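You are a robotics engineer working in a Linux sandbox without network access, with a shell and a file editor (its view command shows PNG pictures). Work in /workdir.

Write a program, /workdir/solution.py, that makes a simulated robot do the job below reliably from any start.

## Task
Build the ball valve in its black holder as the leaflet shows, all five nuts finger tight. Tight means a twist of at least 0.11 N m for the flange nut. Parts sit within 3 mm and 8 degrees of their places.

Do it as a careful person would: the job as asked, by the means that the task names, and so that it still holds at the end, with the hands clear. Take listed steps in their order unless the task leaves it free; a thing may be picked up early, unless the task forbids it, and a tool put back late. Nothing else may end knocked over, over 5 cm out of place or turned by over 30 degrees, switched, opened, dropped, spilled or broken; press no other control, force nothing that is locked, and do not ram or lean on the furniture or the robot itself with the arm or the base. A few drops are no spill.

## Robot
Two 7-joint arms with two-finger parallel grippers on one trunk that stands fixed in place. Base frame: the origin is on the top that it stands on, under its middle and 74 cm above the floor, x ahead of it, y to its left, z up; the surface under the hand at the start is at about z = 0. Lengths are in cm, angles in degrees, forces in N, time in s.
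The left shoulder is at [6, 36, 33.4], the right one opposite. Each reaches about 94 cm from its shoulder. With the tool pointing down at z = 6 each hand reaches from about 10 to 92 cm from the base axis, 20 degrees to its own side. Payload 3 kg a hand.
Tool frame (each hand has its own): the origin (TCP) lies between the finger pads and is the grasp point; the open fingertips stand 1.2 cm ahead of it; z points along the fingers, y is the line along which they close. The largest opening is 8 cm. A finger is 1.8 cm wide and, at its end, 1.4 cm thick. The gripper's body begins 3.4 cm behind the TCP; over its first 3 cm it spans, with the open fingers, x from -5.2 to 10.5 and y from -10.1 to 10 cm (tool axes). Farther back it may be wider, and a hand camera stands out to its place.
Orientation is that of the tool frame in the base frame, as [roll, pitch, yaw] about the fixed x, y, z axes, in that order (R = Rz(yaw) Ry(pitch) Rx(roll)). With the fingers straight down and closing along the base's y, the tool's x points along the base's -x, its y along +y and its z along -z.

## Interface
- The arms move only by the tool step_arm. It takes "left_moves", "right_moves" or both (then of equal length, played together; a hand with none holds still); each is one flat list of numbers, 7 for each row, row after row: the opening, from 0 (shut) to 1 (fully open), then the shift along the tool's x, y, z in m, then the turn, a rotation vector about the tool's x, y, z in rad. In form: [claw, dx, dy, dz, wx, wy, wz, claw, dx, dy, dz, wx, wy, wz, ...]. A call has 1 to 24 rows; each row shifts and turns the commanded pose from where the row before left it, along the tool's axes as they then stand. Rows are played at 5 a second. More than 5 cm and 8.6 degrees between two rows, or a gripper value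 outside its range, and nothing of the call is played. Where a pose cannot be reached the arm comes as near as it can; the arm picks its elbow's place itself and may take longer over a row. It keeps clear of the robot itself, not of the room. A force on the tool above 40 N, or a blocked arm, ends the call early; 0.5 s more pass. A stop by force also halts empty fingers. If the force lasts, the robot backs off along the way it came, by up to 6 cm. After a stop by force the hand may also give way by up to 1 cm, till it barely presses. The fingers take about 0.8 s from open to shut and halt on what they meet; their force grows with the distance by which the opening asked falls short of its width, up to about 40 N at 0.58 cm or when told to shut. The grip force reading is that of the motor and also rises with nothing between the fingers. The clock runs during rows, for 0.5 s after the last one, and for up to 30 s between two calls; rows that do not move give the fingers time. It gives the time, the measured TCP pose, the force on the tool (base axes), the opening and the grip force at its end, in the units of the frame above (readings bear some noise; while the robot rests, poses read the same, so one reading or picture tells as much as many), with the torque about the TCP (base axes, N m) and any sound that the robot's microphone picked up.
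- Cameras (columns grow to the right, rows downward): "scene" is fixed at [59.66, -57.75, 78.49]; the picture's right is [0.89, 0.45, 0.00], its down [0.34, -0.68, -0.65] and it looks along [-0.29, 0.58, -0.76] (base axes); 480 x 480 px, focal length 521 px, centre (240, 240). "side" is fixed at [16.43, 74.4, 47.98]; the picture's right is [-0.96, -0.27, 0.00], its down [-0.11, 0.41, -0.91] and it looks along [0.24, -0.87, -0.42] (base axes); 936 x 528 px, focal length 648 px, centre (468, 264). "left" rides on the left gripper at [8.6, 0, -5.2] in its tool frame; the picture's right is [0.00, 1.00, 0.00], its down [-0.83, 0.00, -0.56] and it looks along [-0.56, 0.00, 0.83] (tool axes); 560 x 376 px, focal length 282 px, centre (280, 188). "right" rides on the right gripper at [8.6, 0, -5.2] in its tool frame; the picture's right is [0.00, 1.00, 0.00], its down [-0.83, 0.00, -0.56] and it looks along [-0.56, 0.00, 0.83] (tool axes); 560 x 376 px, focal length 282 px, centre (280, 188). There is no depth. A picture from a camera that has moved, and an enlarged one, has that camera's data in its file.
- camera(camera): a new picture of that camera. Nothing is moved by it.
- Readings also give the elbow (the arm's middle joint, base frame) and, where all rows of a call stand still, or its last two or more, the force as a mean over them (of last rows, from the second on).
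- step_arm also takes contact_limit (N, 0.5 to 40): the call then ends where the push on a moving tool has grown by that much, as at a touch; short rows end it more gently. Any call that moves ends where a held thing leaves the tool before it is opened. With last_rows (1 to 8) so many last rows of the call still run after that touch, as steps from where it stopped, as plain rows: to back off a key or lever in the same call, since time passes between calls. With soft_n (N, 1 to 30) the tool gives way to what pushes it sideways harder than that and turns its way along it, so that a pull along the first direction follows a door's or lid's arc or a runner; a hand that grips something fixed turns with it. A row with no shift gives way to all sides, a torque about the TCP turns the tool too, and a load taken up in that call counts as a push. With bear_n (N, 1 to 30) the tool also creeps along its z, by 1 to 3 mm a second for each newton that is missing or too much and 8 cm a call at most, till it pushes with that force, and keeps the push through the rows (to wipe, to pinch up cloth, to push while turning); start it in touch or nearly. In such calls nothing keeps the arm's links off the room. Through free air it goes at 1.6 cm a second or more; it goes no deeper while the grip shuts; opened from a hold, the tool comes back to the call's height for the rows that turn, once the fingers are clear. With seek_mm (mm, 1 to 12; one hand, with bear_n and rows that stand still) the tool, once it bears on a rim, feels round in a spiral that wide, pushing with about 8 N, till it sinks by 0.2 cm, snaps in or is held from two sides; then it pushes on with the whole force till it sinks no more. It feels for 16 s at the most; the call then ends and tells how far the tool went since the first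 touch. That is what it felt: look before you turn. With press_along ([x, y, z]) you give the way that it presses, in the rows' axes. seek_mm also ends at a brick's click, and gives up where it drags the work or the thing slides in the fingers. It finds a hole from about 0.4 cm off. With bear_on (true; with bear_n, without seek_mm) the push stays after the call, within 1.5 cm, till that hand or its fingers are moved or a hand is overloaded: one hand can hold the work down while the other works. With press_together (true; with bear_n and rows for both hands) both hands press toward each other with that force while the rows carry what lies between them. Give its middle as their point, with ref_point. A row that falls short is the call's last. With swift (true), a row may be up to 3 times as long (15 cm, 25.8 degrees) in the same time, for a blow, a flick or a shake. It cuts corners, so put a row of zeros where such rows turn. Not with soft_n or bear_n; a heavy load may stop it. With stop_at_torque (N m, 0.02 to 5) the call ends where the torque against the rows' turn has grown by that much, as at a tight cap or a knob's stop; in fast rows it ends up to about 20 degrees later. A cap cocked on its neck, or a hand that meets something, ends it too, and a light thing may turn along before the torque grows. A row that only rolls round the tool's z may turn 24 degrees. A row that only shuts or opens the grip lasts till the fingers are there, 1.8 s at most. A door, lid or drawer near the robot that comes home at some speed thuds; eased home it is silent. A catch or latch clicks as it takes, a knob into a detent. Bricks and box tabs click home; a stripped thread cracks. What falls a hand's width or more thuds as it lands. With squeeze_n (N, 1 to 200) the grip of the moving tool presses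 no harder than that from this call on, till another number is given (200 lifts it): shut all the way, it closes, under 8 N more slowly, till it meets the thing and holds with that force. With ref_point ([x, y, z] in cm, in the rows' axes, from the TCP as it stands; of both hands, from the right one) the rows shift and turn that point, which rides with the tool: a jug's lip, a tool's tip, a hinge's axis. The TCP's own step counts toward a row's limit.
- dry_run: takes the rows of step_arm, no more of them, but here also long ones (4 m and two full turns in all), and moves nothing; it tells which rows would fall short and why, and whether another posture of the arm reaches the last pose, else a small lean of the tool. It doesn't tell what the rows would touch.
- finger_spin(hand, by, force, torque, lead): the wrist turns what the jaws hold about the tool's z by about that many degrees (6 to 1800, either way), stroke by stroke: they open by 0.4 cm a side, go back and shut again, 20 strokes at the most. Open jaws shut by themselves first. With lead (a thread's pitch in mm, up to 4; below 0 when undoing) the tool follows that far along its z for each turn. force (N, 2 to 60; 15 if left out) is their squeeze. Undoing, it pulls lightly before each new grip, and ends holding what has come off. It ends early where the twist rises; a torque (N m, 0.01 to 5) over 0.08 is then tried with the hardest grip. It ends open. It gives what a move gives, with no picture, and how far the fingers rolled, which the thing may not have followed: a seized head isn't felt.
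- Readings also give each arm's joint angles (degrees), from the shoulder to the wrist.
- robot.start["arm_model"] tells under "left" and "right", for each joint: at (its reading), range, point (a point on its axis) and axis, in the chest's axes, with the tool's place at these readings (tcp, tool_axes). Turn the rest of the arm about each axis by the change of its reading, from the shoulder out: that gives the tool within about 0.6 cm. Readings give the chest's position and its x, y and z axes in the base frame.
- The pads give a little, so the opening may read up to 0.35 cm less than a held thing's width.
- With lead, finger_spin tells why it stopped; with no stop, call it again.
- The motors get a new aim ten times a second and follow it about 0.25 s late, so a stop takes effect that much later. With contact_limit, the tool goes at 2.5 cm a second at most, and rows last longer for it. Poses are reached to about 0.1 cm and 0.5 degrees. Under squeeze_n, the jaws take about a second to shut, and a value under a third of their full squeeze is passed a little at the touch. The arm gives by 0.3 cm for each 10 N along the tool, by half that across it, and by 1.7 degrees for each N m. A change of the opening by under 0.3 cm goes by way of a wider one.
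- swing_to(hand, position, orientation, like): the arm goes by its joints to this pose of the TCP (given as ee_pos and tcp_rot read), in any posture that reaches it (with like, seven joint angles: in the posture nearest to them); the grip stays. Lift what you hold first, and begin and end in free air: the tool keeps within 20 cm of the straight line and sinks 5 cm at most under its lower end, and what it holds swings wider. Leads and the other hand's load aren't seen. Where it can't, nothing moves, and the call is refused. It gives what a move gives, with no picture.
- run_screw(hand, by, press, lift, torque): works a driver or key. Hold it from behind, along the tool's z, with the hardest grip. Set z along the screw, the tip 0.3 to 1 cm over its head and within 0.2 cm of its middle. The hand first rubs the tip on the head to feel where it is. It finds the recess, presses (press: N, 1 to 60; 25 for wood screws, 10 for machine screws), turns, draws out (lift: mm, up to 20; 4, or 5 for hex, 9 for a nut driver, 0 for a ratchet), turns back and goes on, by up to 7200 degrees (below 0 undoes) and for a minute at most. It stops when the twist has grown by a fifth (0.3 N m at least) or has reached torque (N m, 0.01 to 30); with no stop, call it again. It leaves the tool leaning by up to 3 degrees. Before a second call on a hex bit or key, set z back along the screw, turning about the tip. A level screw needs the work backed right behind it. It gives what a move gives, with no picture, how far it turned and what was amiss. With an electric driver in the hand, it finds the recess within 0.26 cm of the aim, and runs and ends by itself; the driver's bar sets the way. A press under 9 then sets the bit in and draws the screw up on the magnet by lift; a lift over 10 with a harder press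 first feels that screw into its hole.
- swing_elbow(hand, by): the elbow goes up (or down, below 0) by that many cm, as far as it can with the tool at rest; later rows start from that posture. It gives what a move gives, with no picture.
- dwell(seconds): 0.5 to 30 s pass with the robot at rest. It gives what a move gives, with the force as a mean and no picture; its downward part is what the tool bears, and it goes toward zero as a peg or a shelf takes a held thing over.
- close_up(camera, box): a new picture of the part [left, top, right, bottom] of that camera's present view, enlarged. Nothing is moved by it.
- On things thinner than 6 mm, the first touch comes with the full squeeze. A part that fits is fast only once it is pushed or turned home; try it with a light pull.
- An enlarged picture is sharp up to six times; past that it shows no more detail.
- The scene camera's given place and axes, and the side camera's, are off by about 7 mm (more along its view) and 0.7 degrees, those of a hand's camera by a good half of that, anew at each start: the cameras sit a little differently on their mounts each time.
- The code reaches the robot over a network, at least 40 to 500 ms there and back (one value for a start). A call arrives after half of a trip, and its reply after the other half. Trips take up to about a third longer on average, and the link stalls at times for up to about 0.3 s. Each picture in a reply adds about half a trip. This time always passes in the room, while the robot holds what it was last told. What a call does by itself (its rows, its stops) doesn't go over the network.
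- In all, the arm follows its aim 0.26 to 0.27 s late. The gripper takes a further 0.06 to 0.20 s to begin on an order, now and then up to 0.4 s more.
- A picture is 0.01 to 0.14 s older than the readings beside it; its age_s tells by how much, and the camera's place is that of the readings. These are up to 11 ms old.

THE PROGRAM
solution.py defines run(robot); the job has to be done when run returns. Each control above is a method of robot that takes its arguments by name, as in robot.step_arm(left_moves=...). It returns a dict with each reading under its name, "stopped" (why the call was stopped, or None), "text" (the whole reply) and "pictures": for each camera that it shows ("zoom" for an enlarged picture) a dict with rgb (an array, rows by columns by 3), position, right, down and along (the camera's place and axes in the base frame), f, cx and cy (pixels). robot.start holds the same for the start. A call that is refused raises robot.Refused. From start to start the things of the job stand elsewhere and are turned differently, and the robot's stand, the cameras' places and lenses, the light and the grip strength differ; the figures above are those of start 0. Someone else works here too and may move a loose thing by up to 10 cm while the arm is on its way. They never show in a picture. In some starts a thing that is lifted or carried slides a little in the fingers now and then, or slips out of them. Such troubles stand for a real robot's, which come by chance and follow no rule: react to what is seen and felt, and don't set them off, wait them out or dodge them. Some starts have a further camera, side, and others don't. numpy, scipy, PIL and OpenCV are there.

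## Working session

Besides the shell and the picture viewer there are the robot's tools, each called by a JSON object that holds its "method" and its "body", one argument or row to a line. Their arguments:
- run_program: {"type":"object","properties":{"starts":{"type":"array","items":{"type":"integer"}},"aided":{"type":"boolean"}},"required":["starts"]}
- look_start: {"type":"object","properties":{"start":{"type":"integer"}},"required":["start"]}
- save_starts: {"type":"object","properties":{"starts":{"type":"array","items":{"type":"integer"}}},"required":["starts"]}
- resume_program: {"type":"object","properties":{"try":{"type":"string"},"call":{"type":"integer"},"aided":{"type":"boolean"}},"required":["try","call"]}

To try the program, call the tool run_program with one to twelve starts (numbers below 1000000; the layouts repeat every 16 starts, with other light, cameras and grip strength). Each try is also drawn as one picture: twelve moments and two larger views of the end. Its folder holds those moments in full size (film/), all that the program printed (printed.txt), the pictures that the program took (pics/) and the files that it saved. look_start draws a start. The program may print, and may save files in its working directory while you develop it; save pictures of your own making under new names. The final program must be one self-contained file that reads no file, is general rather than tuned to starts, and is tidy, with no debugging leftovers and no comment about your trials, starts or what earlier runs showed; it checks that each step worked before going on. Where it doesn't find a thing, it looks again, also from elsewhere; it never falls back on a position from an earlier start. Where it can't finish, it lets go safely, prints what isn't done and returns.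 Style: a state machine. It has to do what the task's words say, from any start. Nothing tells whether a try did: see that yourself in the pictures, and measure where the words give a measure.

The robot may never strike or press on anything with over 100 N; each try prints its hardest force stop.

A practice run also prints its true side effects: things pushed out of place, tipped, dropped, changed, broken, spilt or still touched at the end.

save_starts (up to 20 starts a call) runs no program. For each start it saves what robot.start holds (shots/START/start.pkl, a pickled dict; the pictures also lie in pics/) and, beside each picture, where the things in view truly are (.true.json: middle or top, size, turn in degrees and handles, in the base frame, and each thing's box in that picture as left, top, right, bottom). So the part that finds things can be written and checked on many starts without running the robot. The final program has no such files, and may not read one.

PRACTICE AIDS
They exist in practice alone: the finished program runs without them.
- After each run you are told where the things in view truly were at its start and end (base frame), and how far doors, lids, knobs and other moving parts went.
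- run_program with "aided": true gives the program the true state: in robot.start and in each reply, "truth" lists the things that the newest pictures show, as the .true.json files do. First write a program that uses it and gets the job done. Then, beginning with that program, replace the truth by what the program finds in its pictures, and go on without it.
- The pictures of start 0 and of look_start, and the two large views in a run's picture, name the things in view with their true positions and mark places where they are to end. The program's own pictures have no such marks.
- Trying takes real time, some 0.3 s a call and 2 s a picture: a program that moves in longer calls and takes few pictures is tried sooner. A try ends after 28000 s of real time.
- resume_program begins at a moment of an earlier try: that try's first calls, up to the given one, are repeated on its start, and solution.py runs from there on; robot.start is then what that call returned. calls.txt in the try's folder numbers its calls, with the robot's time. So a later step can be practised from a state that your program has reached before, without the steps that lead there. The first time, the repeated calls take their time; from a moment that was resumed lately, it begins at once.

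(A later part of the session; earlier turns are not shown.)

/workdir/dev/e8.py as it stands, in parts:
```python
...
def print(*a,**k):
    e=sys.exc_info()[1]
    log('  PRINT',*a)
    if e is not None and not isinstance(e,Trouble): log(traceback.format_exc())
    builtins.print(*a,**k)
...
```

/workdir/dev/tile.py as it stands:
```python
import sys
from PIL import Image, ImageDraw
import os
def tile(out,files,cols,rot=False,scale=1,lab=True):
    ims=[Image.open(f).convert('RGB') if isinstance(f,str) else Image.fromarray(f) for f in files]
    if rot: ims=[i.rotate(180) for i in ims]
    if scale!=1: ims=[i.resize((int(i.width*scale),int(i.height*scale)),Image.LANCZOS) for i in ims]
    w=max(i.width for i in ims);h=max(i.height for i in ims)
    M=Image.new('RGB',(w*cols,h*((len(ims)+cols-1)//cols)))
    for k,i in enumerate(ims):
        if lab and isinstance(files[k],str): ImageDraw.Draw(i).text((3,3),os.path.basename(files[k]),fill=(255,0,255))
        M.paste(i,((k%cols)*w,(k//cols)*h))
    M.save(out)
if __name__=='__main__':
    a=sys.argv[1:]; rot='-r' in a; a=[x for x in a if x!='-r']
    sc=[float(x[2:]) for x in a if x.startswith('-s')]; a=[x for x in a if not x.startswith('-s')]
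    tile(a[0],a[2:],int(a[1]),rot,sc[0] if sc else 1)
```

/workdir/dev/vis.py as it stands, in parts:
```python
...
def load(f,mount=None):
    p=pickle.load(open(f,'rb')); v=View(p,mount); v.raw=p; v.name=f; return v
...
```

```bash
cd /workdir; ls runs/034_start214 | head; ls runs/034_start214/pics | wc -l; ls runs/034_start214/pics | tail -5; head -c 1500 runs/034_start214/calls.txt; echo; grep -n "contact_limit" runs/034_start214/calls.txt | tail -30 | cut -c1-200; cat src/i_bench.py
```

```text
calls.txt
film
film.png
pics
printed.txt
solution.py
218
813_zoom.png
827_zoom.json
827_zoom.png
836_zoom.json
836_zoom.png
1 2.5 s swing_to
2 4.4 s swing_to
3 5.5 s step_arm
4 7.6 s swing_to
5 8.0 s camera
6 10.1 s swing_to
7 10.5 s camera
8 13.6 s swing_to
9 13.9 s close_up
10 17.0 s swing_to
11 17.4 s close_up
12 22.1 s swing_to
13 22.5 s close_up
14 28.1 s swing_to
15 28.4 s close_up
16 30.5 s swing_to
17 32.4 s step_arm
18 32.8 s close_up
19 34.9 s step_arm
20 37.4 s swing_to
21 39.3 s step_arm
22 39.8 s close_up
23 41.9 s step_arm
24 44.4 s swing_to
25 46.3 s step_arm
26 46.7 s close_up
27 48.8 s step_arm
28 51.5 s swing_to
29 54.4 s swing_to
30 56.0 s swing_to
31 59.8 s swing_to
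32 63.2 s swing_to
33 63.7 s close_up
34 66.2 s swing_to
35 66.6 s close_up
36 70.3 s swing_to
37 70.8 s close_up
38 76.3 s swing_to
39 76.7 s close_up
40 78.8 s swing_to
41 80.7 s step_arm
42 81.0 s close_up
43 83.2 s step_arm
44 85.8 s swing_to
45 87.7 s step_arm
46 88.1 s close_up
47 90.2 s step_arm
48 92.7 s swing_to
49 94.7 s step_arm
50 95.1 s close_up
51 98.6 s step_arm
52 100.7 s swing_to
53 101.1 s close_up
54 103.5 s swing_to
55 103.9 s close_up
56 106.1 s swing_to
57 106.5 s close_up
58 109.3 s swing_to
59 109.8 s close_up
60 113.2 s swing_to
61 113.7 s close_up
62 117.0 s swing_to
63 117.5 s close_up
64 122.2 s swing_to
65 122.6 s close_up
66 125.6 s swing_to
67 129.8 s swing_to
68 132.0 s swing_to
69 132.5 s close_up
70 135.2 s swing_to
71 135.7 s close_up
72 138.7 s swing_to
73 139.1 s close_up
74 142.0 s swing_to
75 142.4 s close_up
76 145.6 s swing_to
77 146.1 s close_up
78 149.3 s swing_to
79 149.7 
# ---------------------------------------------------------------- what is known of the bench


class Trouble(Exception):
    """Something did not go as it should; weight is how many setbacks that counts as."""

    def __init__(self, message, weight=1):
        super().__init__(message)
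        self.weight = weight


@dataclass
class Goals:
    """Poses to which a part may be brought, what each costs, and from how high above them it may be let go."""
    poses: np.ndarray
    costs: np.ndarray
    drop: float


class Bench:
    """Where things stand, and the looking that finds it out."""

    WALL = Shape([block((-150, 150), (47, 60), (0, 200))], 50.0)

    def __init__(self, robot, wanted):
        readings = {**robot.start, "lenses": robot.start["pictures"]}
        self.arms = [Arm(robot, name, readings) for name in ("left", "right")]
        self.active = None
        self.holder = self.leaflet = self.room = self.ground = None
        self.calibrated = False
        self.wanted = wanted  # the kind of each part that is still loose
        self.built = {}  # the poses of the parts that are in place, by their shapes
        self.spots = []
        self.blanks = []  # spots that turned out to be nothing
        self.chart()

    def bulky(self):
        bodies = [(TRUNK, np.eye(4))] + [(ARM_FOOT, frame(arm.base)) for arm in self.arms]
        bodies += [(Shape(HAND_BLOCKS + finger_blocks(arm.opening), 5.0), arm.pose) for arm in self.arms if arm.steadying]
        return bodies + ([] if self.leaflet is None else [(LEAFLET_STAND, self.leaflet)])

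    def fixed(self):
        return [] if self.holder is None else [(shape, self.holder) for shape in (HOLDER, TRAYS, RACKS, PEGS)]

    def scenery(self):
        return self.bulky() + self.fixed() + ([] if self.holder is None else [(self.WALL, self.holder)])

    def assembly(self):
        return [(shape, pose) for shape, poses in self.built.items() for pose in poses]

    def chart(self):
        self.room = Terrain(self.scenery() + self.assembly())
        levels = [(shape, self.holder) for shape in (TRAYS, SHOULDERS, LEDGES) if self.holder is not None]
        self.ground = Terrain(levels + [(Shape(BONNET.shape.slabs[:1]), pose) for pose in self.built.get(BONNET.shape, [])])
        for arm in self.arms:
            arm.room = self.room

    def terrain(self, without=None):
        """Everything on the table but one spot or one built part's shape."""
        berths = [(TRUNK_BERTH, np.eye(4))] + [(ARM_BERTH, frame(arm.base)) for arm in self.arms]
        return Terrain(self.scenery() + berths + [body for body in self.assembly() if body[0] is not without]
                       + [spot.body for spot in self.spots if spot is not without])

    def blocked(self, view):
        """The view, knowing what may stand in its way."""
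        view.blockers += [(RACKS, self.holder), (HOLDER, self.holder)] + self.assembly()
        return view

    def close_view(self, arm, point, size):
        return self.blocked(arm.picture(point, size))

    def other(self, arm):
        return self.arms[1 - self.arms.index(arm)]

    def use(self, arm, *points):
        """Get the other arm out of the way of work at these points."""
        other = self.other(arm)
        other.park(min(points, key=lambda point: np.linalg.norm(point - other.base)))
        self.active = arm

    def awkwardness(self, arm, point):
        return 0.02 * abs(np.linalg.norm(point - arm.base) - 47) + 0.28 * (arm is not self.active)

    def arms_for(self, point):
        """Both arms, the better placed one first."""
        return sorted(self.arms, key=lambda arm: self.awkwardness(arm, point))

    def look(self, arm, point, size, unlike=(), pitches=(0, 16, 32), height=CRUISE):
        """A view of the point from a high place, from another side than the earlier views, or None."""
        poses = np.array([aimed(pointing(arm.bearing(point) + yaw, pitch), point, height)
                          for yaw in range(-180, 180, 30) for pitch in pitches])
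        eyes = (poses @ CAMERA)[:, :3, 3]
        joints, margins = arm.postures(poses)
        usable = (margins > 3) & (self.room.hand_gaps(poses, WIDE_OPEN)[:, 2] > 2)
        costs = np.abs(joints - arm.joints).max(1) + 3 * np.array([not self.room.in_sight(point, eye) for eye in eyes])
        costs += 0.03 * (pitches[-1] - np.tile(pitches, 12)) * (size > 20)
        for view in unlike:
            costs += 0.12 * np.maximum(42 - np.array([angle_between(eye - point, view.eye - point) for eye in eyes]), 0)
        for k in [k for k in np.argsort(costs) if usable[k]][:4]:
            self.use(arm, point)
            if arm.travel(poses[k], joints[k]):
                return self.masked(arm.picture(point, size) if size < 70 else arm.picture())
        return None

    def masked(self, view):
        for shape, pose in self.bulky():
            view.mask(shape.solids, pose)
        return view

    def find_fixtures(self):
        """Find the holder, the trays and the leaflet, and calibrate both hand cameras on the holder."""
        for point in np.array([[34, 0, 0], [34, 25, 0], [34, -25, 0], [50, 0, 0], [25, 0, 0]], float):
            arm = self.arms_for(point)[0]
            view = self.look(arm, point, 70, pitches=(32,), height=43)
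            self.holder = find_holder(view) if view else None
            if self.holder is not None:
                break
        else:
            raise Trouble("the holder is not to be seen")
        self.chart()
        views = []
        for x in (0, -15, 15, 0):
            views += filter(None, [self.look(arm, apply(self.holder, [x, 17, 3]), 70, views, (16, 32), 43)])
            self.leaflet = find_leaflet(views, self.holder) if views else None
            if self.leaflet is not None:
                break
        else:
            raise Trouble("the leaflet is not to be seen")
        self.chart()
        self.calibrate()

    def calibrate(self):
        middle = apply(self.holder, [0, 0, 4])
        views, offsets = {}, []
        for arm in sorted(self.arms, key=lambda arm: arm is not self.active):
            self.use(arm, middle)
            views[arm] = []
            for yaw, pitch, height, aside in ((0, 30, CRUISE, 17), (0, 30, CRUISE, -17), (-80, 5, CRUISE, 0),
                                              (80, 5, CRUISE, 0), (70, 15, 15, 0), (0, 5, 15, 0), (-70, 15, 15, 0)):
                yaws = arm.bearing(middle) + yaw + np.array([0, -20, 20, -40, 40])
                choices = np.array([aimed(pointing(each, pitch), middle, height) @ shift(y=aside) for each in yaws])
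                high = np.array([at_height(pose, CRUISE) for pose in choices])
                joints, margins = arm.postures(np.concatenate([high, choices]))
                usable = (margins.reshape(2, -1).min(0) > 3) & (self.room.hand_gaps(choices, WIDE_OPEN)[:, 2] > 2)
                for k in np.flatnonzero(usable)[:2]:
                    if arm.travel(high[k], joints[k]) and (height == CRUISE or not arm.move(choices[k])):
                        views[arm].append(arm.picture(middle, 17))
                        offsets.append(views[arm][-1].reported[:3, 3] - (arm.pose @ CAMERA)[:3, 3])
                        break
        offset = np.median(offsets, axis=0)
        for view in itertools.chain(*views.values()):
            view.reported = shift(*-offset) @ view.reported
        mounts, self.holder = calibrate(views, self.holder)
        for arm in self.arms:
            arm.mount, arm.camera_offset = mounts[arm], arm.camera_offset + offset
            if len(views[arm]) < 4 or support(HOLDER_MARKS, self.holder, views[arm], 0.06) < 0.5:
                raise Trouble(f"the {arm.name} camera could not be calibrated")
        self.calibrated = True
        self.chart()

    def sweep(self, points):
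        """Views from above that between them show these points of the table."""
        points = points[Terrain(self.bulky() + [(HOLDER, self.holder)]).height(points, 2) < 1]
        views, tries = [], np.zeros(len(points))
        while len(points):
            nearer = np.argmin([np.linalg.norm(points - arm.base, axis=1) for arm in self.arms], axis=0)
            own = (nearer == self.arms.index(self.active)) ^ (tries == 1)
            arm = self.active = self.active if own.any() else self.other(self.active)
            pool = points[own] if own.any() else points
            near = np.linalg.norm(pool[:, None] - pool, axis=2) < 15
            group = pool[near[np.argmax(near.sum(1))]]
            middle = group[np.argmin(np.linalg.norm(group - group.mean(0), axis=1))]
            view = self.look(arm, middle, 29, height=CRUISE + 4)
            tries[np.linalg.norm(points - middle, axis=1) < 8] += 1
            left = tries < 3
            if view:
                view.mask(HOLDER.solids, self.holder)
                views.append(view)
                left &= ~view.shows(points, 20)
            points, tries = points[left], tries[left]
        return views

    def survey(self, area, kinds=KINDS):
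        """Note what lies on the part of the table that these points cover."""
        area = area[apply(inverse(self.holder), area)[:, 1] < 39]
        views = self.sweep(area)
        for view in views:
            view.mask(LEAFLET_STAND.solids, self.leaflet, 8)
            for shape, pose in [(RACKS, self.holder)] + self.assembly():
                view.mask(shape.solids, pose, 2)
        self.spots = [spot for spot in self.spots if np.linalg.norm(area - spot.point, axis=1).min() > 4]
        for kind, (x, y) in zip((SEAT, SEAT, BALL), (*SEAT_RACKS, BALL_CUP)):  # these places are worth a close look
            pose = self.holder @ shift(x, y, 0.8 - kind.lowest(UPRIGHT))
            if kind in self.wanted and np.linalg.norm(area - pose[:3, 3], axis=1).min() <= 4:
                self.spots.append(Spot(pose[:3, 3], {kind: (pose, 0.8)}))
                for view in views if kind is SEAT else ():
                    view.mask(kind.shape.solids, pose, 2)
        wanted = [kind for kind in kinds if kind in self.wanted]
        pegs = apply(self.holder, PEGS.rims[0])
        for spot in find_spots(views, area, self.spots + self.blanks, wanted, self.ground):
            if np.linalg.norm((pegs - spot.point)[:, :2], axis=1).min() < 1:  # a bare peg looks like a small part
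                spot.guesses = {kind: (pose, max(worth - 0.15, 0)) for kind, (pose, worth) in spot.guesses.items()}
            self.spots.append(spot)

    def survey_round(self, point, kind):
        """Look for a part that was last known to be at or above the point."""
        self.survey(point * [1, 1, 0] + grid(16, 2.5))
        if np.linalg.norm((point - self.holder[:3, 3])[:2]) < 20:
            self.survey_valve(kind)

    def survey_valve(self, kind):
        """Look from all round for a small part that has fallen on the valve, on its holder or close beside that."""
        middle, views, found = apply(self.holder, 3 * Z), [], []
        for arm in self.arms_for(middle) if kind.reach < 3 else ():
            while len(views) < 4 and (view := self.look(arm, middle, 24, views)):
                views.append(self.blocked(view))
        tiles = itertools.product(np.arange(-11, 12, 2.2), np.arange(-7.7, 8, 2.2), [0])
        offsets = grid(1.6, 2 * kind.grain)
        for point in apply(self.holder, list(tiles)) if views else ():
            levels = self.ground.height(point + offsets)
            for level in np.unique(levels):
                poses = [shift(*point[:2], level - kind.lowest(rest)) @ rest for rest in kind.rests]
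                ranked = search(kind.shape, poses, views, offsets[levels == level], 1.5 * kind.grain)
                found += [entry for entry in ranked[:3] if self.has_room(kind, entry[1])][:1]
        fits = [best_fit(kind, [pose], views, (0.2, 0.2, 0.2, 12, 12, 12))
                for _, pose in sorted(found, key=lambda entry: -entry[0])[:25]]
        for pose, worth in sorted(fits, key=lambda entry: -entry[1])[:3]:
            known = any(spot.kind and spot.covers(pose[:3, 3], 0.3) for spot in self.spots)
            if worth > 0.65 and self.has_room(kind, pose) and not known:
                self.spots.append(Spot(pose[:3, 3], {kind: (pose, worth)}))

    def table(self, margin=0.0):
        """Points that cover the part of the table where things lie."""
        spans = (np.arange(low - margin, high + margin, 2.5) for low, high in ((-45, 54), (-30, 29)))
        return apply(self.holder, list(itertools.product(*spans, [0])))

    def examine(self, spot, kind):
        """Look closely at a spot to learn what lies there, and just how."""
        earlier, known = spot.guesses[kind]
        point, size = earlier[:3, 3], 2 * kind.reach + 5
        kinds = [each for each in spot.guesses if each is kind or each in self.wanted and spot.merit(each) > 0.6]
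        views = []
        for arm in self.arms_for(point):
            while len(views) < 3 and (view := self.look(arm, point, size, views)):
                views.append(self.blocked(view))
                if len(views) > 1:
                    spot.guesses = {each: locate(each, views, point, 1.5, self.ground, earlier if each is kind else None)
                                    for each in kinds}
                    if not 0.6 < spot.merit(kind) < 0.95:
                        break
            if len(views) > 1:
                break
        spot.views = views
        expected = known > 0.95 and spot.kind is kind and distance(spot.pose, earlier) < 0.4
        if len(views) < 2 or not self.plausible(spot, expected):
            self.spots.remove(spot)
            self.blanks.append(Spot(point, {kind: (frame(point), 0.0)}))
            return False
        found = spot.kind
        spot.guesses = {found: (settled(found, spot.pose, views, self.ground), spot.merit(found))}
        spot.point = spot.pose[:3, 3]
        self.spots = [other for other in self.spots if other.views or not spot.covers(other.pose[:3, 3], 0.5)]
        return found is kind

    def plausible(self, spot, expected):
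        """Whether the close views bear out a part at the spot, which is not merely a feature of the fixtures."""
        kind = spot.kind
        if kind is None or not expected and spot.merit(kind) < (0.8 if kind.reach < 4 else 0.74):
            return False
        return kind.reach > 3 or self.has_room(kind, spot.pose)

    def has_room(self, kind, pose):
        """Whether a part could be in this pose without standing inside a peg or the valve."""
        rims = apply(pose, kind.shape.rims[0, ::2])
        bodies = [(PEGS, self.holder, 0.2), (HOLDER, self.holder, 0.4)] + [(*body, 0.3) for body in self.assembly()]
        twice = any(distance(pose, built) < 0.7 for built in self.built.get(kind.shape, []))
        return not twice and all(shape.depth(apply(inverse(at), rims)).max() < slack for shape, at, slack in bodies)

    def find(self, kind, passed=()):
        """A part of this kind, freshly examined.  Where one has gone from its spot, it is sought round there."""
        def urgency(spot):
            return spot.promise(kind) + 0.03 * max(15 - np.linalg.norm(spot.point - under_lever), 0) * (kind is NUT)

        self.blanks, under_lever = [], apply(self.holder, 8 * X)  # a nut there is out of reach once the lever is on
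        for margin in (None, 0, 10, 22):
            if margin is not None:
                self.survey(self.table(margin))
            if margin == 0:
                self.survey_valve(kind)
            for _ in range(8):
                spots = [spot for spot in self.spots if spot.promise(kind) > 0.3 and spot not in passed]
                if not spots:
                    break
                spot = max(spots, key=urgency)
                sure = spot.kind is kind and spot.merit(kind) > 0.85
                if self.examine(spot, kind):
                    if self.wanted.count(kind) == 1:
                        self.forget(kind, spot)
                    return spot
                if sure and spot not in self.spots:
                    self.survey_round(spot.point, kind)
        raise Trouble(f"no {kind.name} is to be seen", weight=4)

    def resting_places(self, kind, part, arm, terrain, anyhow=False):
        """Goals on three open stretches of the table, for a part that now has this pose.

        Upright is best; a part on its side should point at the arm.  anyhow: it is let go as it hangs.
        """
        points = self.table()
        under = terrain.height(points[:, None] + grid(min(kind.reach, 7.5) + 2.5, 0.7), 2)
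        crowding = (terrain.height(points[:, None] + grid(22, 3)) > 5).mean(1)
        costs = 8 * crowding + [self.awkwardness(arm, point) for point in points]
        costs += 0.1 * np.maximum(np.linalg.norm(points - arm.base, axis=1) - 60, 0)
        costs += 0.015 * np.linalg.norm(points - part[:3, 3], axis=1)
        costs += 100 * ((np.ptp(under, axis=1) > 0.1) | (under.max(1) > 1))
        rests = [rest for rest in kind.stable if tilt_of(rest) < 105]
        if kind in (NUT, PACKING_RING, BUSH):  # these drop upright from a slant
            rests += spun([turn(Y, tilt) @ turn(Z, 30) for tilt in (18, 30)], 20)
        if kind in (LEVER, GASKET):
            rests += spun([turn(X, roll) for roll in either_way(22 if kind is LEVER else 9)], 20)
        if anyhow:
            rests = spun([frame(rotation=part[:3, :3])], 15)
        poses, worths = [], []
        for _ in range(3):
            k = np.argmin(costs)
            for rest in rests:
                poses.append(shift(*points[k, :2], under[k].max() - kind.lowest(rest)) @ rest)
                astray = angle_between(rest[:3, 2], arm.base - points[k]) / 90
                worths.append(tilt_of(rest) / 50 + (3 + astray) * (tilt_of(rest) > 60))
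            costs += 50 * (np.linalg.norm(points - points[k], axis=1) < 15)
        poses = (np.array(poses)[:, None] @ np.array(kind.twins)).reshape(-1, 4, 4)
        return Goals(poses, np.repeat(worths, len(kind.twins)), 3 if anyhow else 0.3 if kind in (BALL, SEAT) else 0.7)

    def forget(self, kind, but):
        """No other spot can be of this kind."""
        for spot in self.spots:
            if spot is not but:
                spot.guesses.pop(kind, None)
        self.spots = [spot for spot in self.spots if spot.guesses]


def aimed(attitude, point, height):
    """The tool pose of this attitude and height whose camera looks at the point."""
    camera = attitude @ CAMERA
    away = (height + camera[2, 3] - point[2]) / camera[2, 2]
    return frame(point + away * camera[:3, 2] - camera[:3, 3]) @ attitude
```

View /workdir/runs/034_start214/film.png

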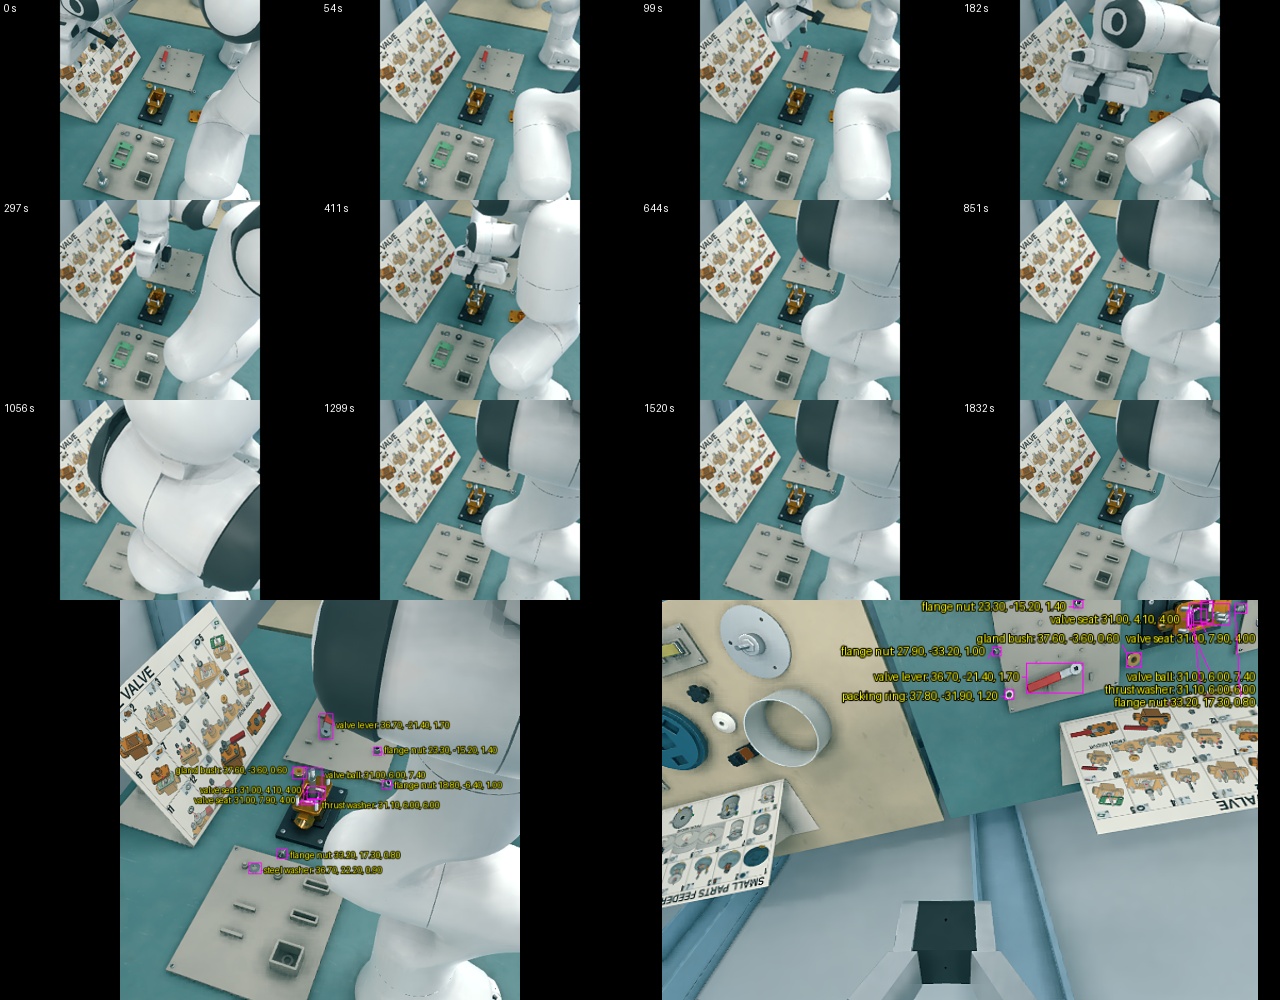

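```bash
cd /workdir; cat > dev/aims.py <<'E'
import sys,json,glob,numpy as np,os
r=sys.argv[1]; a,b=int(sys.argv[2]),int(sys.argv[3])
fs=sorted(glob.glob(f'runs/{r}/pics/*.json'),key=lambda f:int(os.path.basename(f).split('_')[0]))
for f in fs:
    n=int(os.path.basename(f).split('_')[0])
    if not a<=n<=b: continue
    d=json.load(open(f))
    if n==a and len(sys.argv)>4: print(d)
    g=lambda k: np.array(d[k],float)
    try:
        p=g('position'); W,H=d.get('width',560),d.get('height',376)
        ray=g('along')+g('right')*(W/2-d['cx'])/d['f']+g('down')*(H/2-d['cy'])/d['f']
        q=p-ray*(p[2]-0.5)/ray[2]
        print(n,'eye',p.round(0),'aim',q[:2].round(1),'size %.0f'%(H/d['f']*(p[2]-.5)/-ray[2]),end=' | ')
    except Exception as e: print(n,d); break
E
ls runs/034_start214/pics | grep png | tr '\n' ' '; cat runs/034_start214/pics/836_zoom.json; grep -c . runs/034_start214/calls.txt
```

```text
000_left.png 000_right.png 000_scene.png 000_side.png 006_left.png 008_left.png 011_zoom.png 013_zoom.png 016_zoom.png 019_zoom.png 022_zoom.png 027_zoom.png 032_zoom.png 044_zoom.png 047_zoom.png 049_zoom.png 052_zoom.png 055_zoom.png 060_zoom.png 065_zoom.png 069_zoom.png 071_zoom.png 074_zoom.png 077_zoom.png 079_zoom.png 082_zoom.png 084_zoom.png 089_zoom.png 092_zoom.png 094_zoom.png 097_zoom.png 099_zoom.png 101_zoom.png 105_zoom.png 107_zoom.png 109_zoom.png 114_zoom.png 120_zoom.png 122_zoom.png 125_zoom.png 127_zoom.png 129_zoom.png 138_zoom.png 145_zoom.png 150_zoom.png 156_zoom.png 163_zoom.png 166_zoom.png 169_zoom.png 171_zoom.png 175_zoom.png 183_zoom.png 187_zoom.png 194_zoom.png 196_zoom.png 202_zoom.png 204_zoom.png 209_zoom.png 216_zoom.png 222_zoom.png 226_zoom.png 234_zoom.png 236_zoom.png 239_zoom.png 241_zoom.png 249_zoom.png 256_zoom.png 261_zoom.png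 262_zoom.png 269_zoom.png 271_zoom.png 274_zoom.png 277_zoom.png 281_zoom.png 291_zoom.png 306_zoom.png 310_zoom.png 328_zoom.png 337_zoom.png 394_zoom.png 402_zoom.png 417_zoom.png 426_zoom.png 478_zoom.png 486_zoom.png 492_zoom.png 497_zoom.png 502_zoom.png 508_zoom.png 528_zoom.png 545_zoom.png 555_zoom.png 611_zoom.png 619_zoom.png 633_zoom.png 643_zoom.png 692_zoom.png 699_zoom.png 706_zoom.png 711_zoom.png 716_zoom.png 721_zoom.png 742_zoom.png 758_zoom.png 768_zoom.png 805_zoom.png 813_zoom.png 827_zoom.png 836_zoom.png {"position": [16.29, -7.72, 38.15], "right": [-0.8123, -0.5832, -0.002], "down": [-0.4829, 0.6707, 0.5629], "along": [-0.327, 0.4583, -0.8265], "f": 1146.0, "cx": 292.2, "cy": 175.8, "age_s": 0.027}740
```

```bash
cd /workdir; python3 dev/aims.py 034_start214 262 900; echo; python3 dev/tile.py v/a.png 4 $(for n in 269 274 277 281 291 306 310 328 337 394 402 417; do echo runs/034_start214/pics/${n}_zoom.png; done); sed -n 245,345p runs/034_start214/calls.txt | awk '{printf "%s %s %s; ", $1,$2,$4}'
```

```text
262 eye [37. -0. 21.] aim [23.8 14.4] size 12 | 269 eye [37. -0. 21.] aim [27.4 10.5] size 17 | 271 eye [37. -0. 31.] aim [29.1  8.7] size 14 | 274 eye [38.  6. 38.] aim [35.2 31.9] size 16 | 277 eye [48. 32. 40.] aim [34.3 31.1] size 15 | 281 eye [35. 25. 12.] aim [35.3 34.7] size 11 | 291 eye [35. 25. 12.] aim [34.8 32.6] size 18 | 306 eye [25. 21. 38.] aim [ 1.2 14.3] size 14 | 310 eye [-23.   6.  38.] aim [ 1.  12.9] size 15 | 328 eye [-0. 13. 42.] aim [ 1.7 13.1] size 15 | 337 eye [16. -8. 38.] aim [ 1.5 14. ] size 15 | 394 eye [27. 16. 38.] aim [ 1.1 14. ] size 15 | 402 eye [16. -8. 38.] aim [ 1.5 13.9] size 15 | 417 eye [-0. 13. 42.] aim [ 1.6 13.1] size 15 | 426 eye [16. -8. 38.] aim [ 1.4 13.8] size 15 | 478 eye [17. 12. 38.] aim [-8.1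 14.4] size 14 | 486 eye [-16.   3.  40.] aim [-8.4 13.1] size 14 | 492 eye [-25.   8.  44.] aim [-11.4  13. ] size 28 | 497 eye [-5.  7. 44.] aim [ 3.9 18. ] size 28 | 502 eye [-25.   5.  46.] aim [-23.4   5.6] size 28 | 508 eye [25.  3. 38.] aim [ 1.3 14. ] size 15 | 528 eye [-9. 22. 40.] aim [ 0.4 13.2] size 14 | 545 eye [-0. 13. 42.] aim [ 1.5 13.1] size 15 | 555 eye [16. -8. 38.] aim [ 1.3 13.9] size 15 | 611 eye [27. 16. 38.] aim [ 1.1 13.9] size 15 | 619 eye [16. -8. 38.] aim [ 1.5 13.8] size 15 | 633 eye [-0. 13. 42.] aim [ 1.7 13. ] size 15 | 643 eye [16. -8. 38.] aim [ 1.2 13.8] size 15 | 692 eye [17. 12. 38.] aim [-8.1 14.4] size 14 | 699 eye [-16.   3.  40.] aim [-8.4 13.1] size 14 | 706 eye [-25.   8.  44.] aim [-11.3  13. ] size 28 | 711 eye [-5.  7. 44.] aim [ 4. 18.] size 28 | 716 eye [-25.   5.  46.] aim [-23.5   5.6] size 28 | 721 eye [25.  3. 38.] aim [ 1.2 13.9] size 15 | 742 eye [-9. 22. 40.] aim [ 0.6 13.1] size 14 | 758 eye [-0. 13. 42.] aim [ 1.5 13.1] size 15 | 768 eye [16. -8. 38.] aim [ 1.5 13.8] size 15 | 805 eye [27. 16. 38.] aim [ 1.1 14.1] size 15 | 813 eye [16. -8. 38.] aim [ 1.5 13.9] size 15 | 827 eye [-0. 13. 42.] aim [ 1.6 13.1] size 15 | 836 eye [16. -8. 38.] aim [ 1.4 13.9] size 15 | 
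245 512.9 step_arm; 246 514.7 step_arm; 247 515.8 step_arm; 248 516.2 close_up; 249 519.9 swing_to; 250 522.3 swing_to; 251 522.8 dry_run; 252 528.6 step_arm; 253 531.8 step_arm; 254 534.7 step_arm; 255 537.4 step_arm; 256 538.9 step_arm; 257 541.5 step_arm; 258 547.2 swing_to; 259 552.5 swing_to; 260 552.9 close_up; 261 556.9 swing_to; 262 559.9 swing_to; 263 565.9 swing_to; 264 566.3 close_up; 265 574.6 swing_to; 266 581.7 swing_to; 267 584.1 swing_to; 268 585.6 swing_to; 269 589.9 swing_to; 270 591.1 swing_to; 271 592.3 swing_to; 272 610.8 swing_to; 273 611.9 swing_to; 274 613.2 swing_to; 275 614.4 swing_to; 276 616.3 swing_to; 277 618.9 swing_to; 278 620.5 swing_to; 279 620.9 close_up; 280 622.7 swing_to; 281 625.4 swing_to; 282 627.2 swing_to; 283 628.8 swing_to; 284 630.0 swing_to; 285 631.2 swing_to; 286 633.8 swing_to; 287 635.4 swing_to; 288 635.8 close_up; 289 639.2 swing_to; 290 642.2 swing_to; 291 644.5 swing_to; 292 645.7 swing_to; 293 646.9 swing_to; 294 678.0 swing_to; 295 679.2 swing_to; 296 681.1 swing_to; 297 686.5 swing_to; 298 688.3 swing_to; 299 688.7 dry_run; 300 690.4 step_arm; 301 691.9 step_arm; 302 693.5 swing_to; 303 693.9 dry_run; 304 695.9 swing_to; 305 701.3 swing_to; 306 702.8 swing_to; 307 704.1 swing_to; 308 705.3 swing_to; 309 707.1 swing_to; 310 712.4 swing_to; 311 714.2 swing_to; 312 714.6 dry_run; 313 716.1 step_arm; 314 717.7 step_arm; 315 719.3 swing_to; 316 719.8 dry_run; 317 721.4 swing_to; 318 721.9 dry_run; 319 724.9 step_arm; 320 726.2 step_arm; 321 728.1 step_arm; 322 730.0 step_arm; 323 731.3 step_arm; 324 733.7 step_arm; 325 738.3 swing_to; 326 740.0 swing_to; 327 741.3 swing_to; 328 743.1 swing_to; 329 745.9 swing_to; 330 748.1 swing_to; 331 749.2 swing_to; 332 750.6 swing_to; 333 752.3 swing_to; 334 756.1 swing_to; 335 756.5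 close_up; 336 760.5 swing_to; 337 762.2 swing_to; 338 763.4 swing_to; 339 764.7 swing_to; 340 766.5 swing_to; 341 769.2 swing_to; 342 769.6 close_up; 343 772.7 swing_to; 344 775.9 swing_to; 345 778.2 swing_to; 
```

View /workdir/v/a.png

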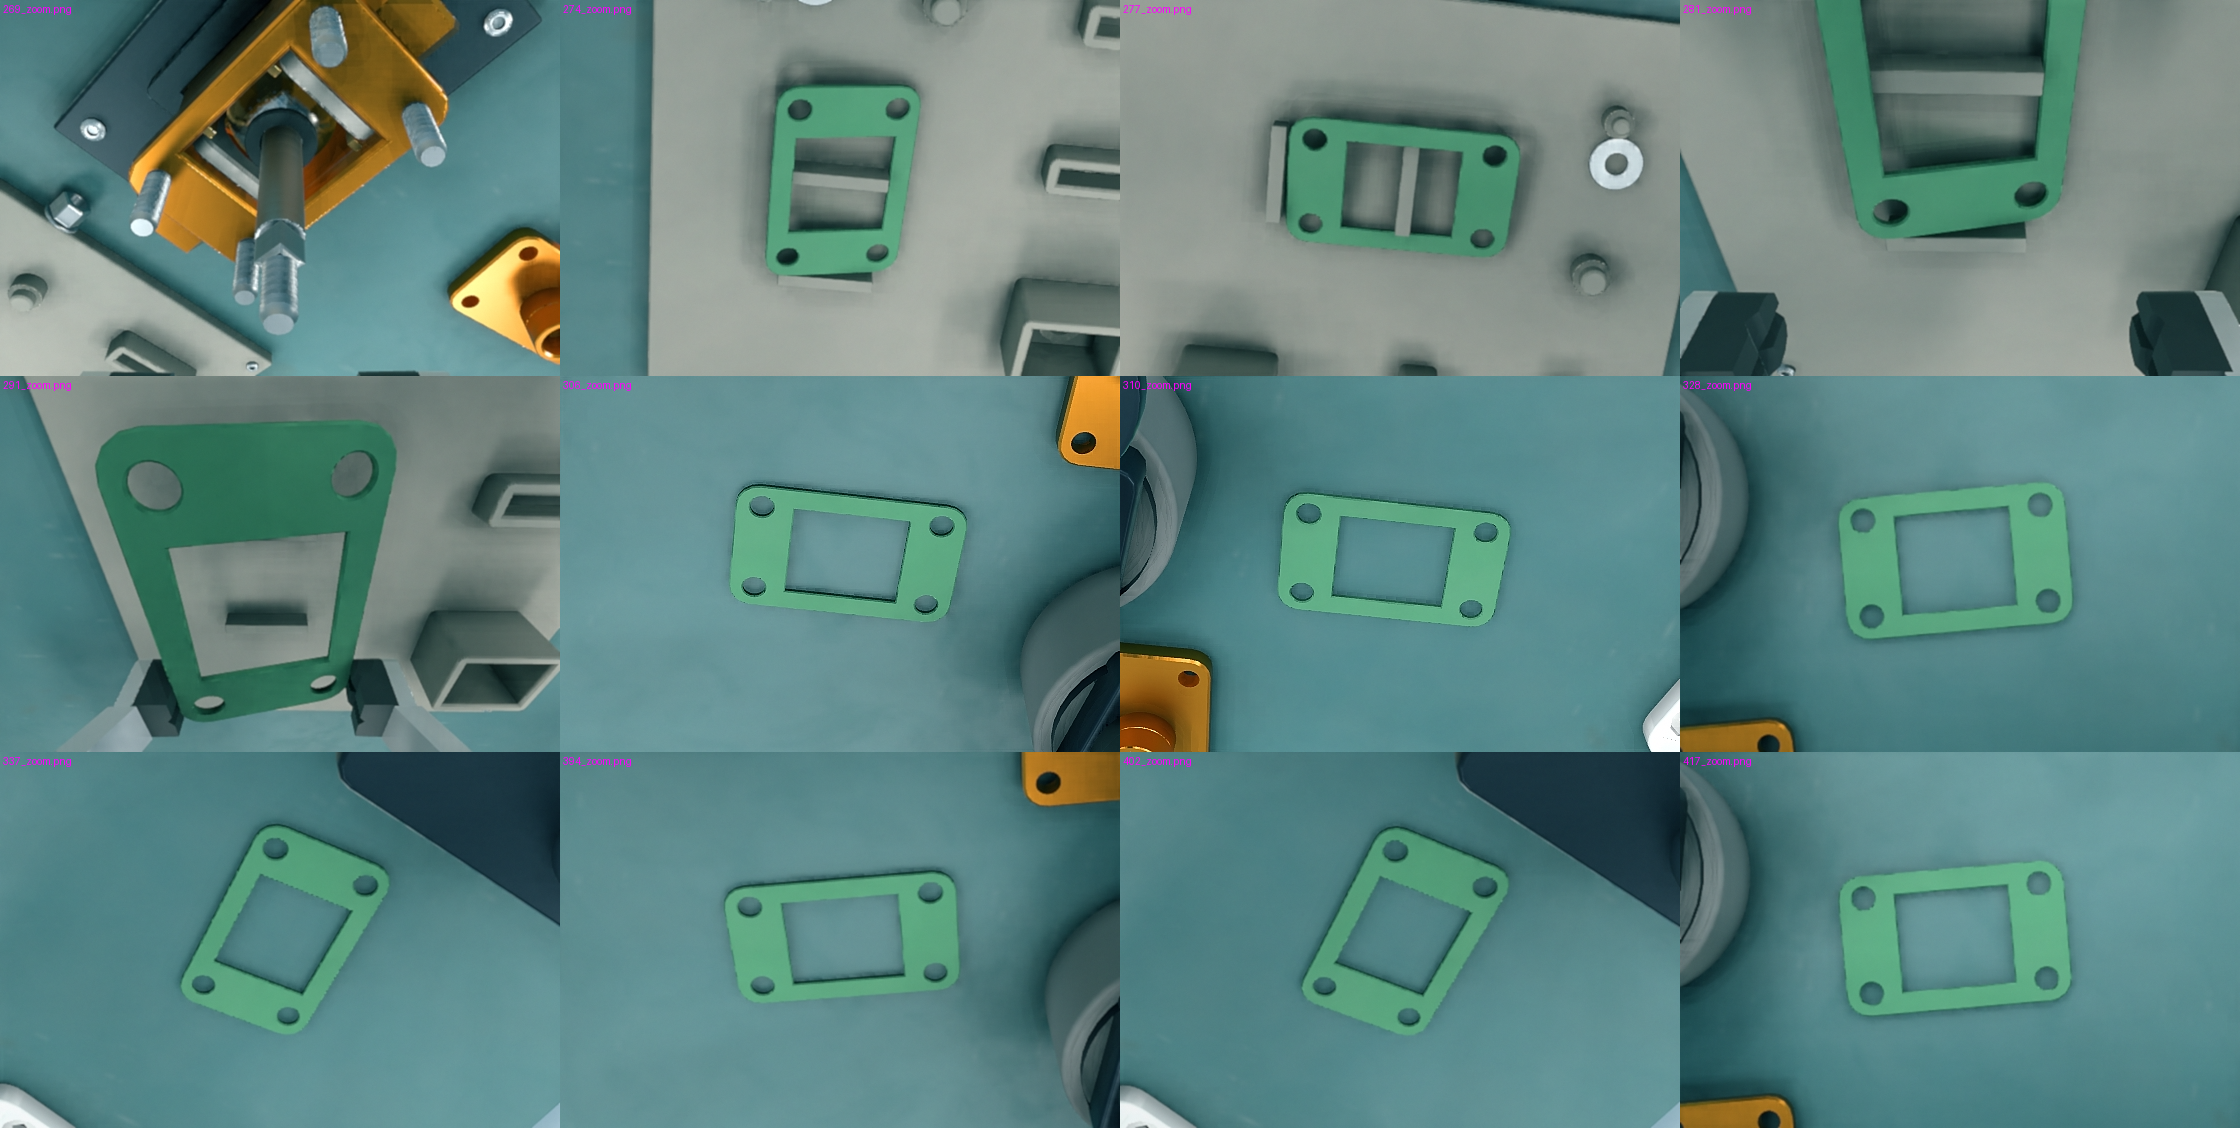

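```bash
cd /workdir; python3 dev/aims.py 034_start209 100 260 | cut -c1-2500; echo; sed -n 130,200p runs/034_start209/calls.txt | awk '{printf "%s %s %s; ", $1,$2,$4}'; echo; cat dev/plan4.py; cat dev/off.py
```

```text
100 eye [31. 48. 42.] aim [31.3 46.9] size 26 | 102 eye [13. 61. 38.] aim [32.6 46. ] size 25 | 105 eye [25. 51. 38.] aim [29.7 26.6] size 11 | 107 eye [53. 32. 38.] aim [28.7 27.3] size 11 | 116 eye [21. 27. 15.] aim [33.3 27.3] size 10 | 124 eye [21. 28. 14.] aim [37.5 27.1] size 16 | 128 eye [27. 13. 17.] aim [47.  12.7] size 18 | 134 eye [27. 13. 17.] aim [47.  12.6] size 18 | 141 eye [27. 13. 19.] aim [40.9 12.7] size 16 | 143 eye [27. 13. 29.] aim [38.6 12.9] size 13 | 146 eye [28. 35. 42.] aim [29.9 33.8] size 11 | 149 eye [22. 11. 38.] aim [30.2 35.9] size 11 | 153 eye [21. 34. 14.] aim [33.2 33.7] size 10 | 161 eye [21. 34. 15.] aim [37.5 34. ] size 16 | 165 eye [27.  9. 18.] aim [45.9  8.7] size 17 | 173 eye [35. -2. 46.] aim [36.3 -3.7] size 29 | 178 eye [29. 12. 46.] aim [28.8 13.5] size 29 | 180 eye [36. 10. 42.] aim [35.9 10.6] size 26 | 182 eye [13.  3. 38.] aim [36.8 11.3] size 26 | 184 eye [28. 33. 38.] aim [36.4 10. ] size 26 | 187 eye [58. 19. 38.] aim [35.  10.6] size 26 | 190 eye [49. 24. 38.] aim [23.5 24.9] size 11 | 192 eye [24.  1. 38.] aim [24.4 25.6] size 11 | 194 eye [37. 46. 38.] aim [23.9 24.2] size 11 | 196 eye [39. 19. 38.] aim [26.3 -2.1] size 10 | 198 eye [ 48. -15.  38.] aim [26.5 -1.7] size 11 | 201 eye [65. -7. 38.] aim [41.  -0.4] size 10 | 203 eye [48. 23. 38.] aim [41.  -0.9] size 10 | 205 eye [51. 18. 38.] aim [43.1 -5.9] size 10 | 207 eye [ 67. -13.  38.] aim [42.9 -5.6] size 10 | 209 eye [58. 52. 42.] aim [32.  43.8] size 29 | 212 eye [30.  9. 44.] aim [16.7 10.8] size 29 | 214 eye [53. 53. 46.] aim [53.3 51.6]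 size 29 | 216 eye [45. 14. 46.] aim [44.  13.8] size 29 | 218 eye [ 4. 50. 46.] aim [ 5.5 50.6] size 29 | 220 eye [27.  3. 46.] aim [28.1  3.2] size 29 | 225 eye [ 45. -25.  46.] aim [ 46.4 -26.7] size 29 | 227 eye [ 14. -22.  46.] aim [ 16.2 -21.3] size 29 | 229 eye [ 58. -35.  46.] aim [ 58.7 -36.9] size 29 | 231 eye [60. -5. 46.] aim [61.2 -6.7] size 29 | 233 eye [ 25. -40.  46.] aim [ 26.3 -41.8] size 29 | 235 eye [ 34. -16.  46.] aim [ 36.5 -16.6] size 29 | 238 eye [35. 12. 42.] aim [36.4 10.7] size 26 | 240 eye [15. -0. 38.] aim [37.8 12. ] size 26 | 242 eye [ 47. -10.  38.] aim [34.9 12.9] size 26 | 244 eye [57. 22. 38.] aim [34.   9.8] size 26 | 249 eye [44. 50. 42.] aim [45.2 49.4] size 11 | 251 eye [22. 54. 38.] aim [46.2 49.1] size 11 | 253 eye [50. 73. 38.] aim [45.4 48.5] size 11 | 255 eye [48. 53. 46.] aim [47.3 52. ] size 29 | 257 eye [38. 41. 46.] aim [37.1 39.5] size 29 | 259 eye [58. 63. 4

130 291.8 step_arm; 131 292.3 close_up; 132 293.3 dry_run; 133 297.5 step_arm; 134 298.7 step_arm; 135 299.1 close_up; 136 301.2 step_arm; 137 302.6 step_arm; 138 306.4 step_arm; 139 308.0 step_arm; 140 310.5 step_arm; 141 312.6 swing_to; 142 313.1 close_up; 143 316.0 swing_to; 144 318.9 swing_to; 145 324.3 swing_to; 146 324.8 close_up; 147 332.3 swing_to; 148 332.7 close_up; 149 335.0 swing_to; 150 335.5 close_up; 151 340.0 swing_to; 152 340.5 close_up; 153 344.0 swing_to; 154 344.5 close_up; 155 369.6 swing_to; 156 370.1 close_up; 157 373.2 swing_to; 158 373.7 close_up; 159 378.8 swing_to; 160 379.3 close_up; 161 384.1 swing_to; 162 384.5 close_up; 163 387.7 swing_to; 164 388.2 close_up; 165 392.9 swing_to; 166 393.4 close_up; 167 397.5 swing_to; 168 398.0 close_up; 169 402.4 swing_to; 170 402.9 close_up; 171 406.3 swing_to; 172 406.8 close_up; 173 411.7 swing_to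; 174 412.2 close_up; 175 415.8 swing_to; 176 416.3 close_up; 177 420.3 swing_to; 178 420.8 close_up; 179 424.2 swing_to; 180 424.6 close_up; 181 428.8 swing_to; 182 429.2 close_up; 183 433.3 swing_to; 184 433.7 close_up; 185 436.7 swing_to; 186 439.7 swing_to; 187 442.0 swing_to; 188 442.5 close_up; 189 445.0 swing_to; 190 445.4 close_up; 191 448.4 swing_to; 192 448.9 close_up; 193 451.1 swing_to; 194 451.5 close_up; 195 454.5 swing_to; 196 455.0 close_up; 197 457.7 swing_to; 198 458.2 close_up; 199 490.5 swing_to; 200 491.0 close_up; 
exec(open('/workdir/dev/plan2.py').read().split("if __name__")[0])
C=pickle.load(open('dev/cal012.pkl','rb'))
KK={'seat':SEAT,'ball':BALL,'thrust':THRUST_WASHER,'gasket':GASKET,'bonnet':BONNET,'nut':NUT,'ring':PACKING_RING,'bush':BUSH,'lever':LEVER,'steel':STEEL_WASHER}
def real(s):
    j=setup(s); b=j.bench; M,H=C[s]; tr=pickle.load(open(f'runs/012_start{s}/truth.pkl','rb'))
    for k,t in enumerate(tr):
        F=sorted(glob.glob(f'runs/012_start{s}/part_*_{k}_?.pkl'))
        if len(F)<2 or not t['tilt']: continue
        V=[load(f) for f in F]
        for v in V: v.pose=v.reported@M[v.raw['hand']]; v.blockers=[(RACKS,H)]
        K=KK[F[0].split('_')[-3]]; sp=min([x for x in b.spots if x.kind is K],key=lambda x:np.linalg.norm(x.point-t['centre']))
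        p=sp.point if not(K is BALL and t['tilt']>50) else np.array(t['centre'])+[-3.4,0,0]
        sp.guesses={K:locate(K,V,p,1.,b.ground)}; sp.point=sp.pose[:3,3]
    return j
def walk(j,s):
    b=j.bench; out=[]; t0=time.time(); b.calibrated=True
    while j.todo:
        K=j.kind; sp=[x for x in b.spots if x.kind is K]
        if K is LEVER: O=squaring_options(b,j.ball); O or out.append('square %d %s'%(len(O),O and '%.1f lift %.2f'%(O[0].cost,O[0].lift)))
        if sp:
            j.spot=sp=sp[0]; chain=[]
            for it in range(4):
                t1=time.time(); P=[]
                for n,(P,onward) in enumerate(j.ways_to_pick(sp.pose,b.terrain(sp))):
                    if P: break
                if not P: chain.append('NONE %s'%apply(inverse(b.holder),sp.point).round()); break
                p=P[0]
                if n or it or tilt_of(sp.pose)>2 or p.cost>2.5: chain.append('t%d w%d %d/%.1f%s l%d bite%.1f %.0fs'%(tilt_of(sp.pose),n,len(P),p.cost,p.arm.name[0],angle_between(p.tool[:3,2],-Z),p.grip.bite(p.held),time.time()-t1))
                if onward==j.carry: break
                T=b.terrain(sp); j.arm,j.grip,j.held=p.arm,p.grip,p.held; t2=time.time(); O=next((o for o in j.ways_to_lay(T) if o),[]); j.held=None; chain.append('(%.0fs)'%(time.time()-t2))
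                if not O: chain.append('NOPLACE'); break
                Q=O[0].part; chain.append('>t%d drop%.1f at%s'%(tilt_of(Q),O[0].lift,apply(inverse(b.holder),Q[:3,3])[:2].round()))
                if 5<tilt_of(Q)<40: Q=align(Q[:3,2],Z)@frame(rotation=Q[:3,:3]); Q=shift(*O[0].part[:2,3],K.lowest(O[0].part)-K.lowest(Q))@Q
                sp.guesses={K:(Q,1.)}; sp.point=Q[:3,3]
            if chain: out.append(K.name[:4]+' '+' '.join(chain))
            b.spots.remove(sp)
        j.placed=j.goal(0)
        if K is NUT and j.step.on_stem:
            O=steadying_options(b,b.holder@lever_place(0,3.5)); O or out.append('steady '+str([(o.arm.name[0],int(round(angle_between(o.tool[:3,2],-Z))*np.sign(o.tool[2,0])),int(o.arm.chain.margin(o.joints)),round(o.grip.width,1)) for o in O[:2]]))
        if K is NUT:
            O=spin_options(b,shift(z=.8)@j.placed,j.placed)
            if not O or O[0].cost>2.3: out.append('spin %d %s'%(len(O),O and round(O[0].cost,1)))
        j.tick_off()
    print(s,'%.0fs'%(time.time()-t0),' | '.join(out))
if __name__=='__main__':
    for s in [int(a) for a in sys.argv[1:]]: walk(real(s) if s in C else setup(s),s)
# offline access to checkpoints: exec this, then job,state=ck(run,name)
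exec(open('/workdir/dev/vis.py').read())
import io,os,traceback
DEV=dict(calls=0,n=0)
def log(*a): print(*a)
_s=open('/workdir/dev/e4.py').read(); exec(_s[:_s.index('def truths(')])
class _R:
    class Refused(Exception): pass
def ck(run,name):
    f=sorted(glob.glob(f'/workdir/runs/{run}/ck{name}*.pkl'))[0]
    return load_ck(f,_R())
def lw(run,i,job=None):
    v=lv(run,i); v.masked[:]=0; v.blockers.append((Shape(finger_blocks(v.raw['opening']),5.0),v.raw['tool']))
    return job.bench.blocked(v) if job else v
```

```bash
cd /workdir; python3 dev/tile.py v/a.png 4 $(for n in 128 134 161 165 180 182 184 187; do echo runs/034_start209/pics/${n}_zoom.png; done); python3 dev/aims.py 034_start211 280 760 | tr '|' '\n' | awk '$0 ~ /aim \[ *(1[0-9]|2[0-2])\.[0-9]* +-(1[89]|2[0-9]|3[0-2])/' | tr '\n' '|'
```

```text
(no output)
```

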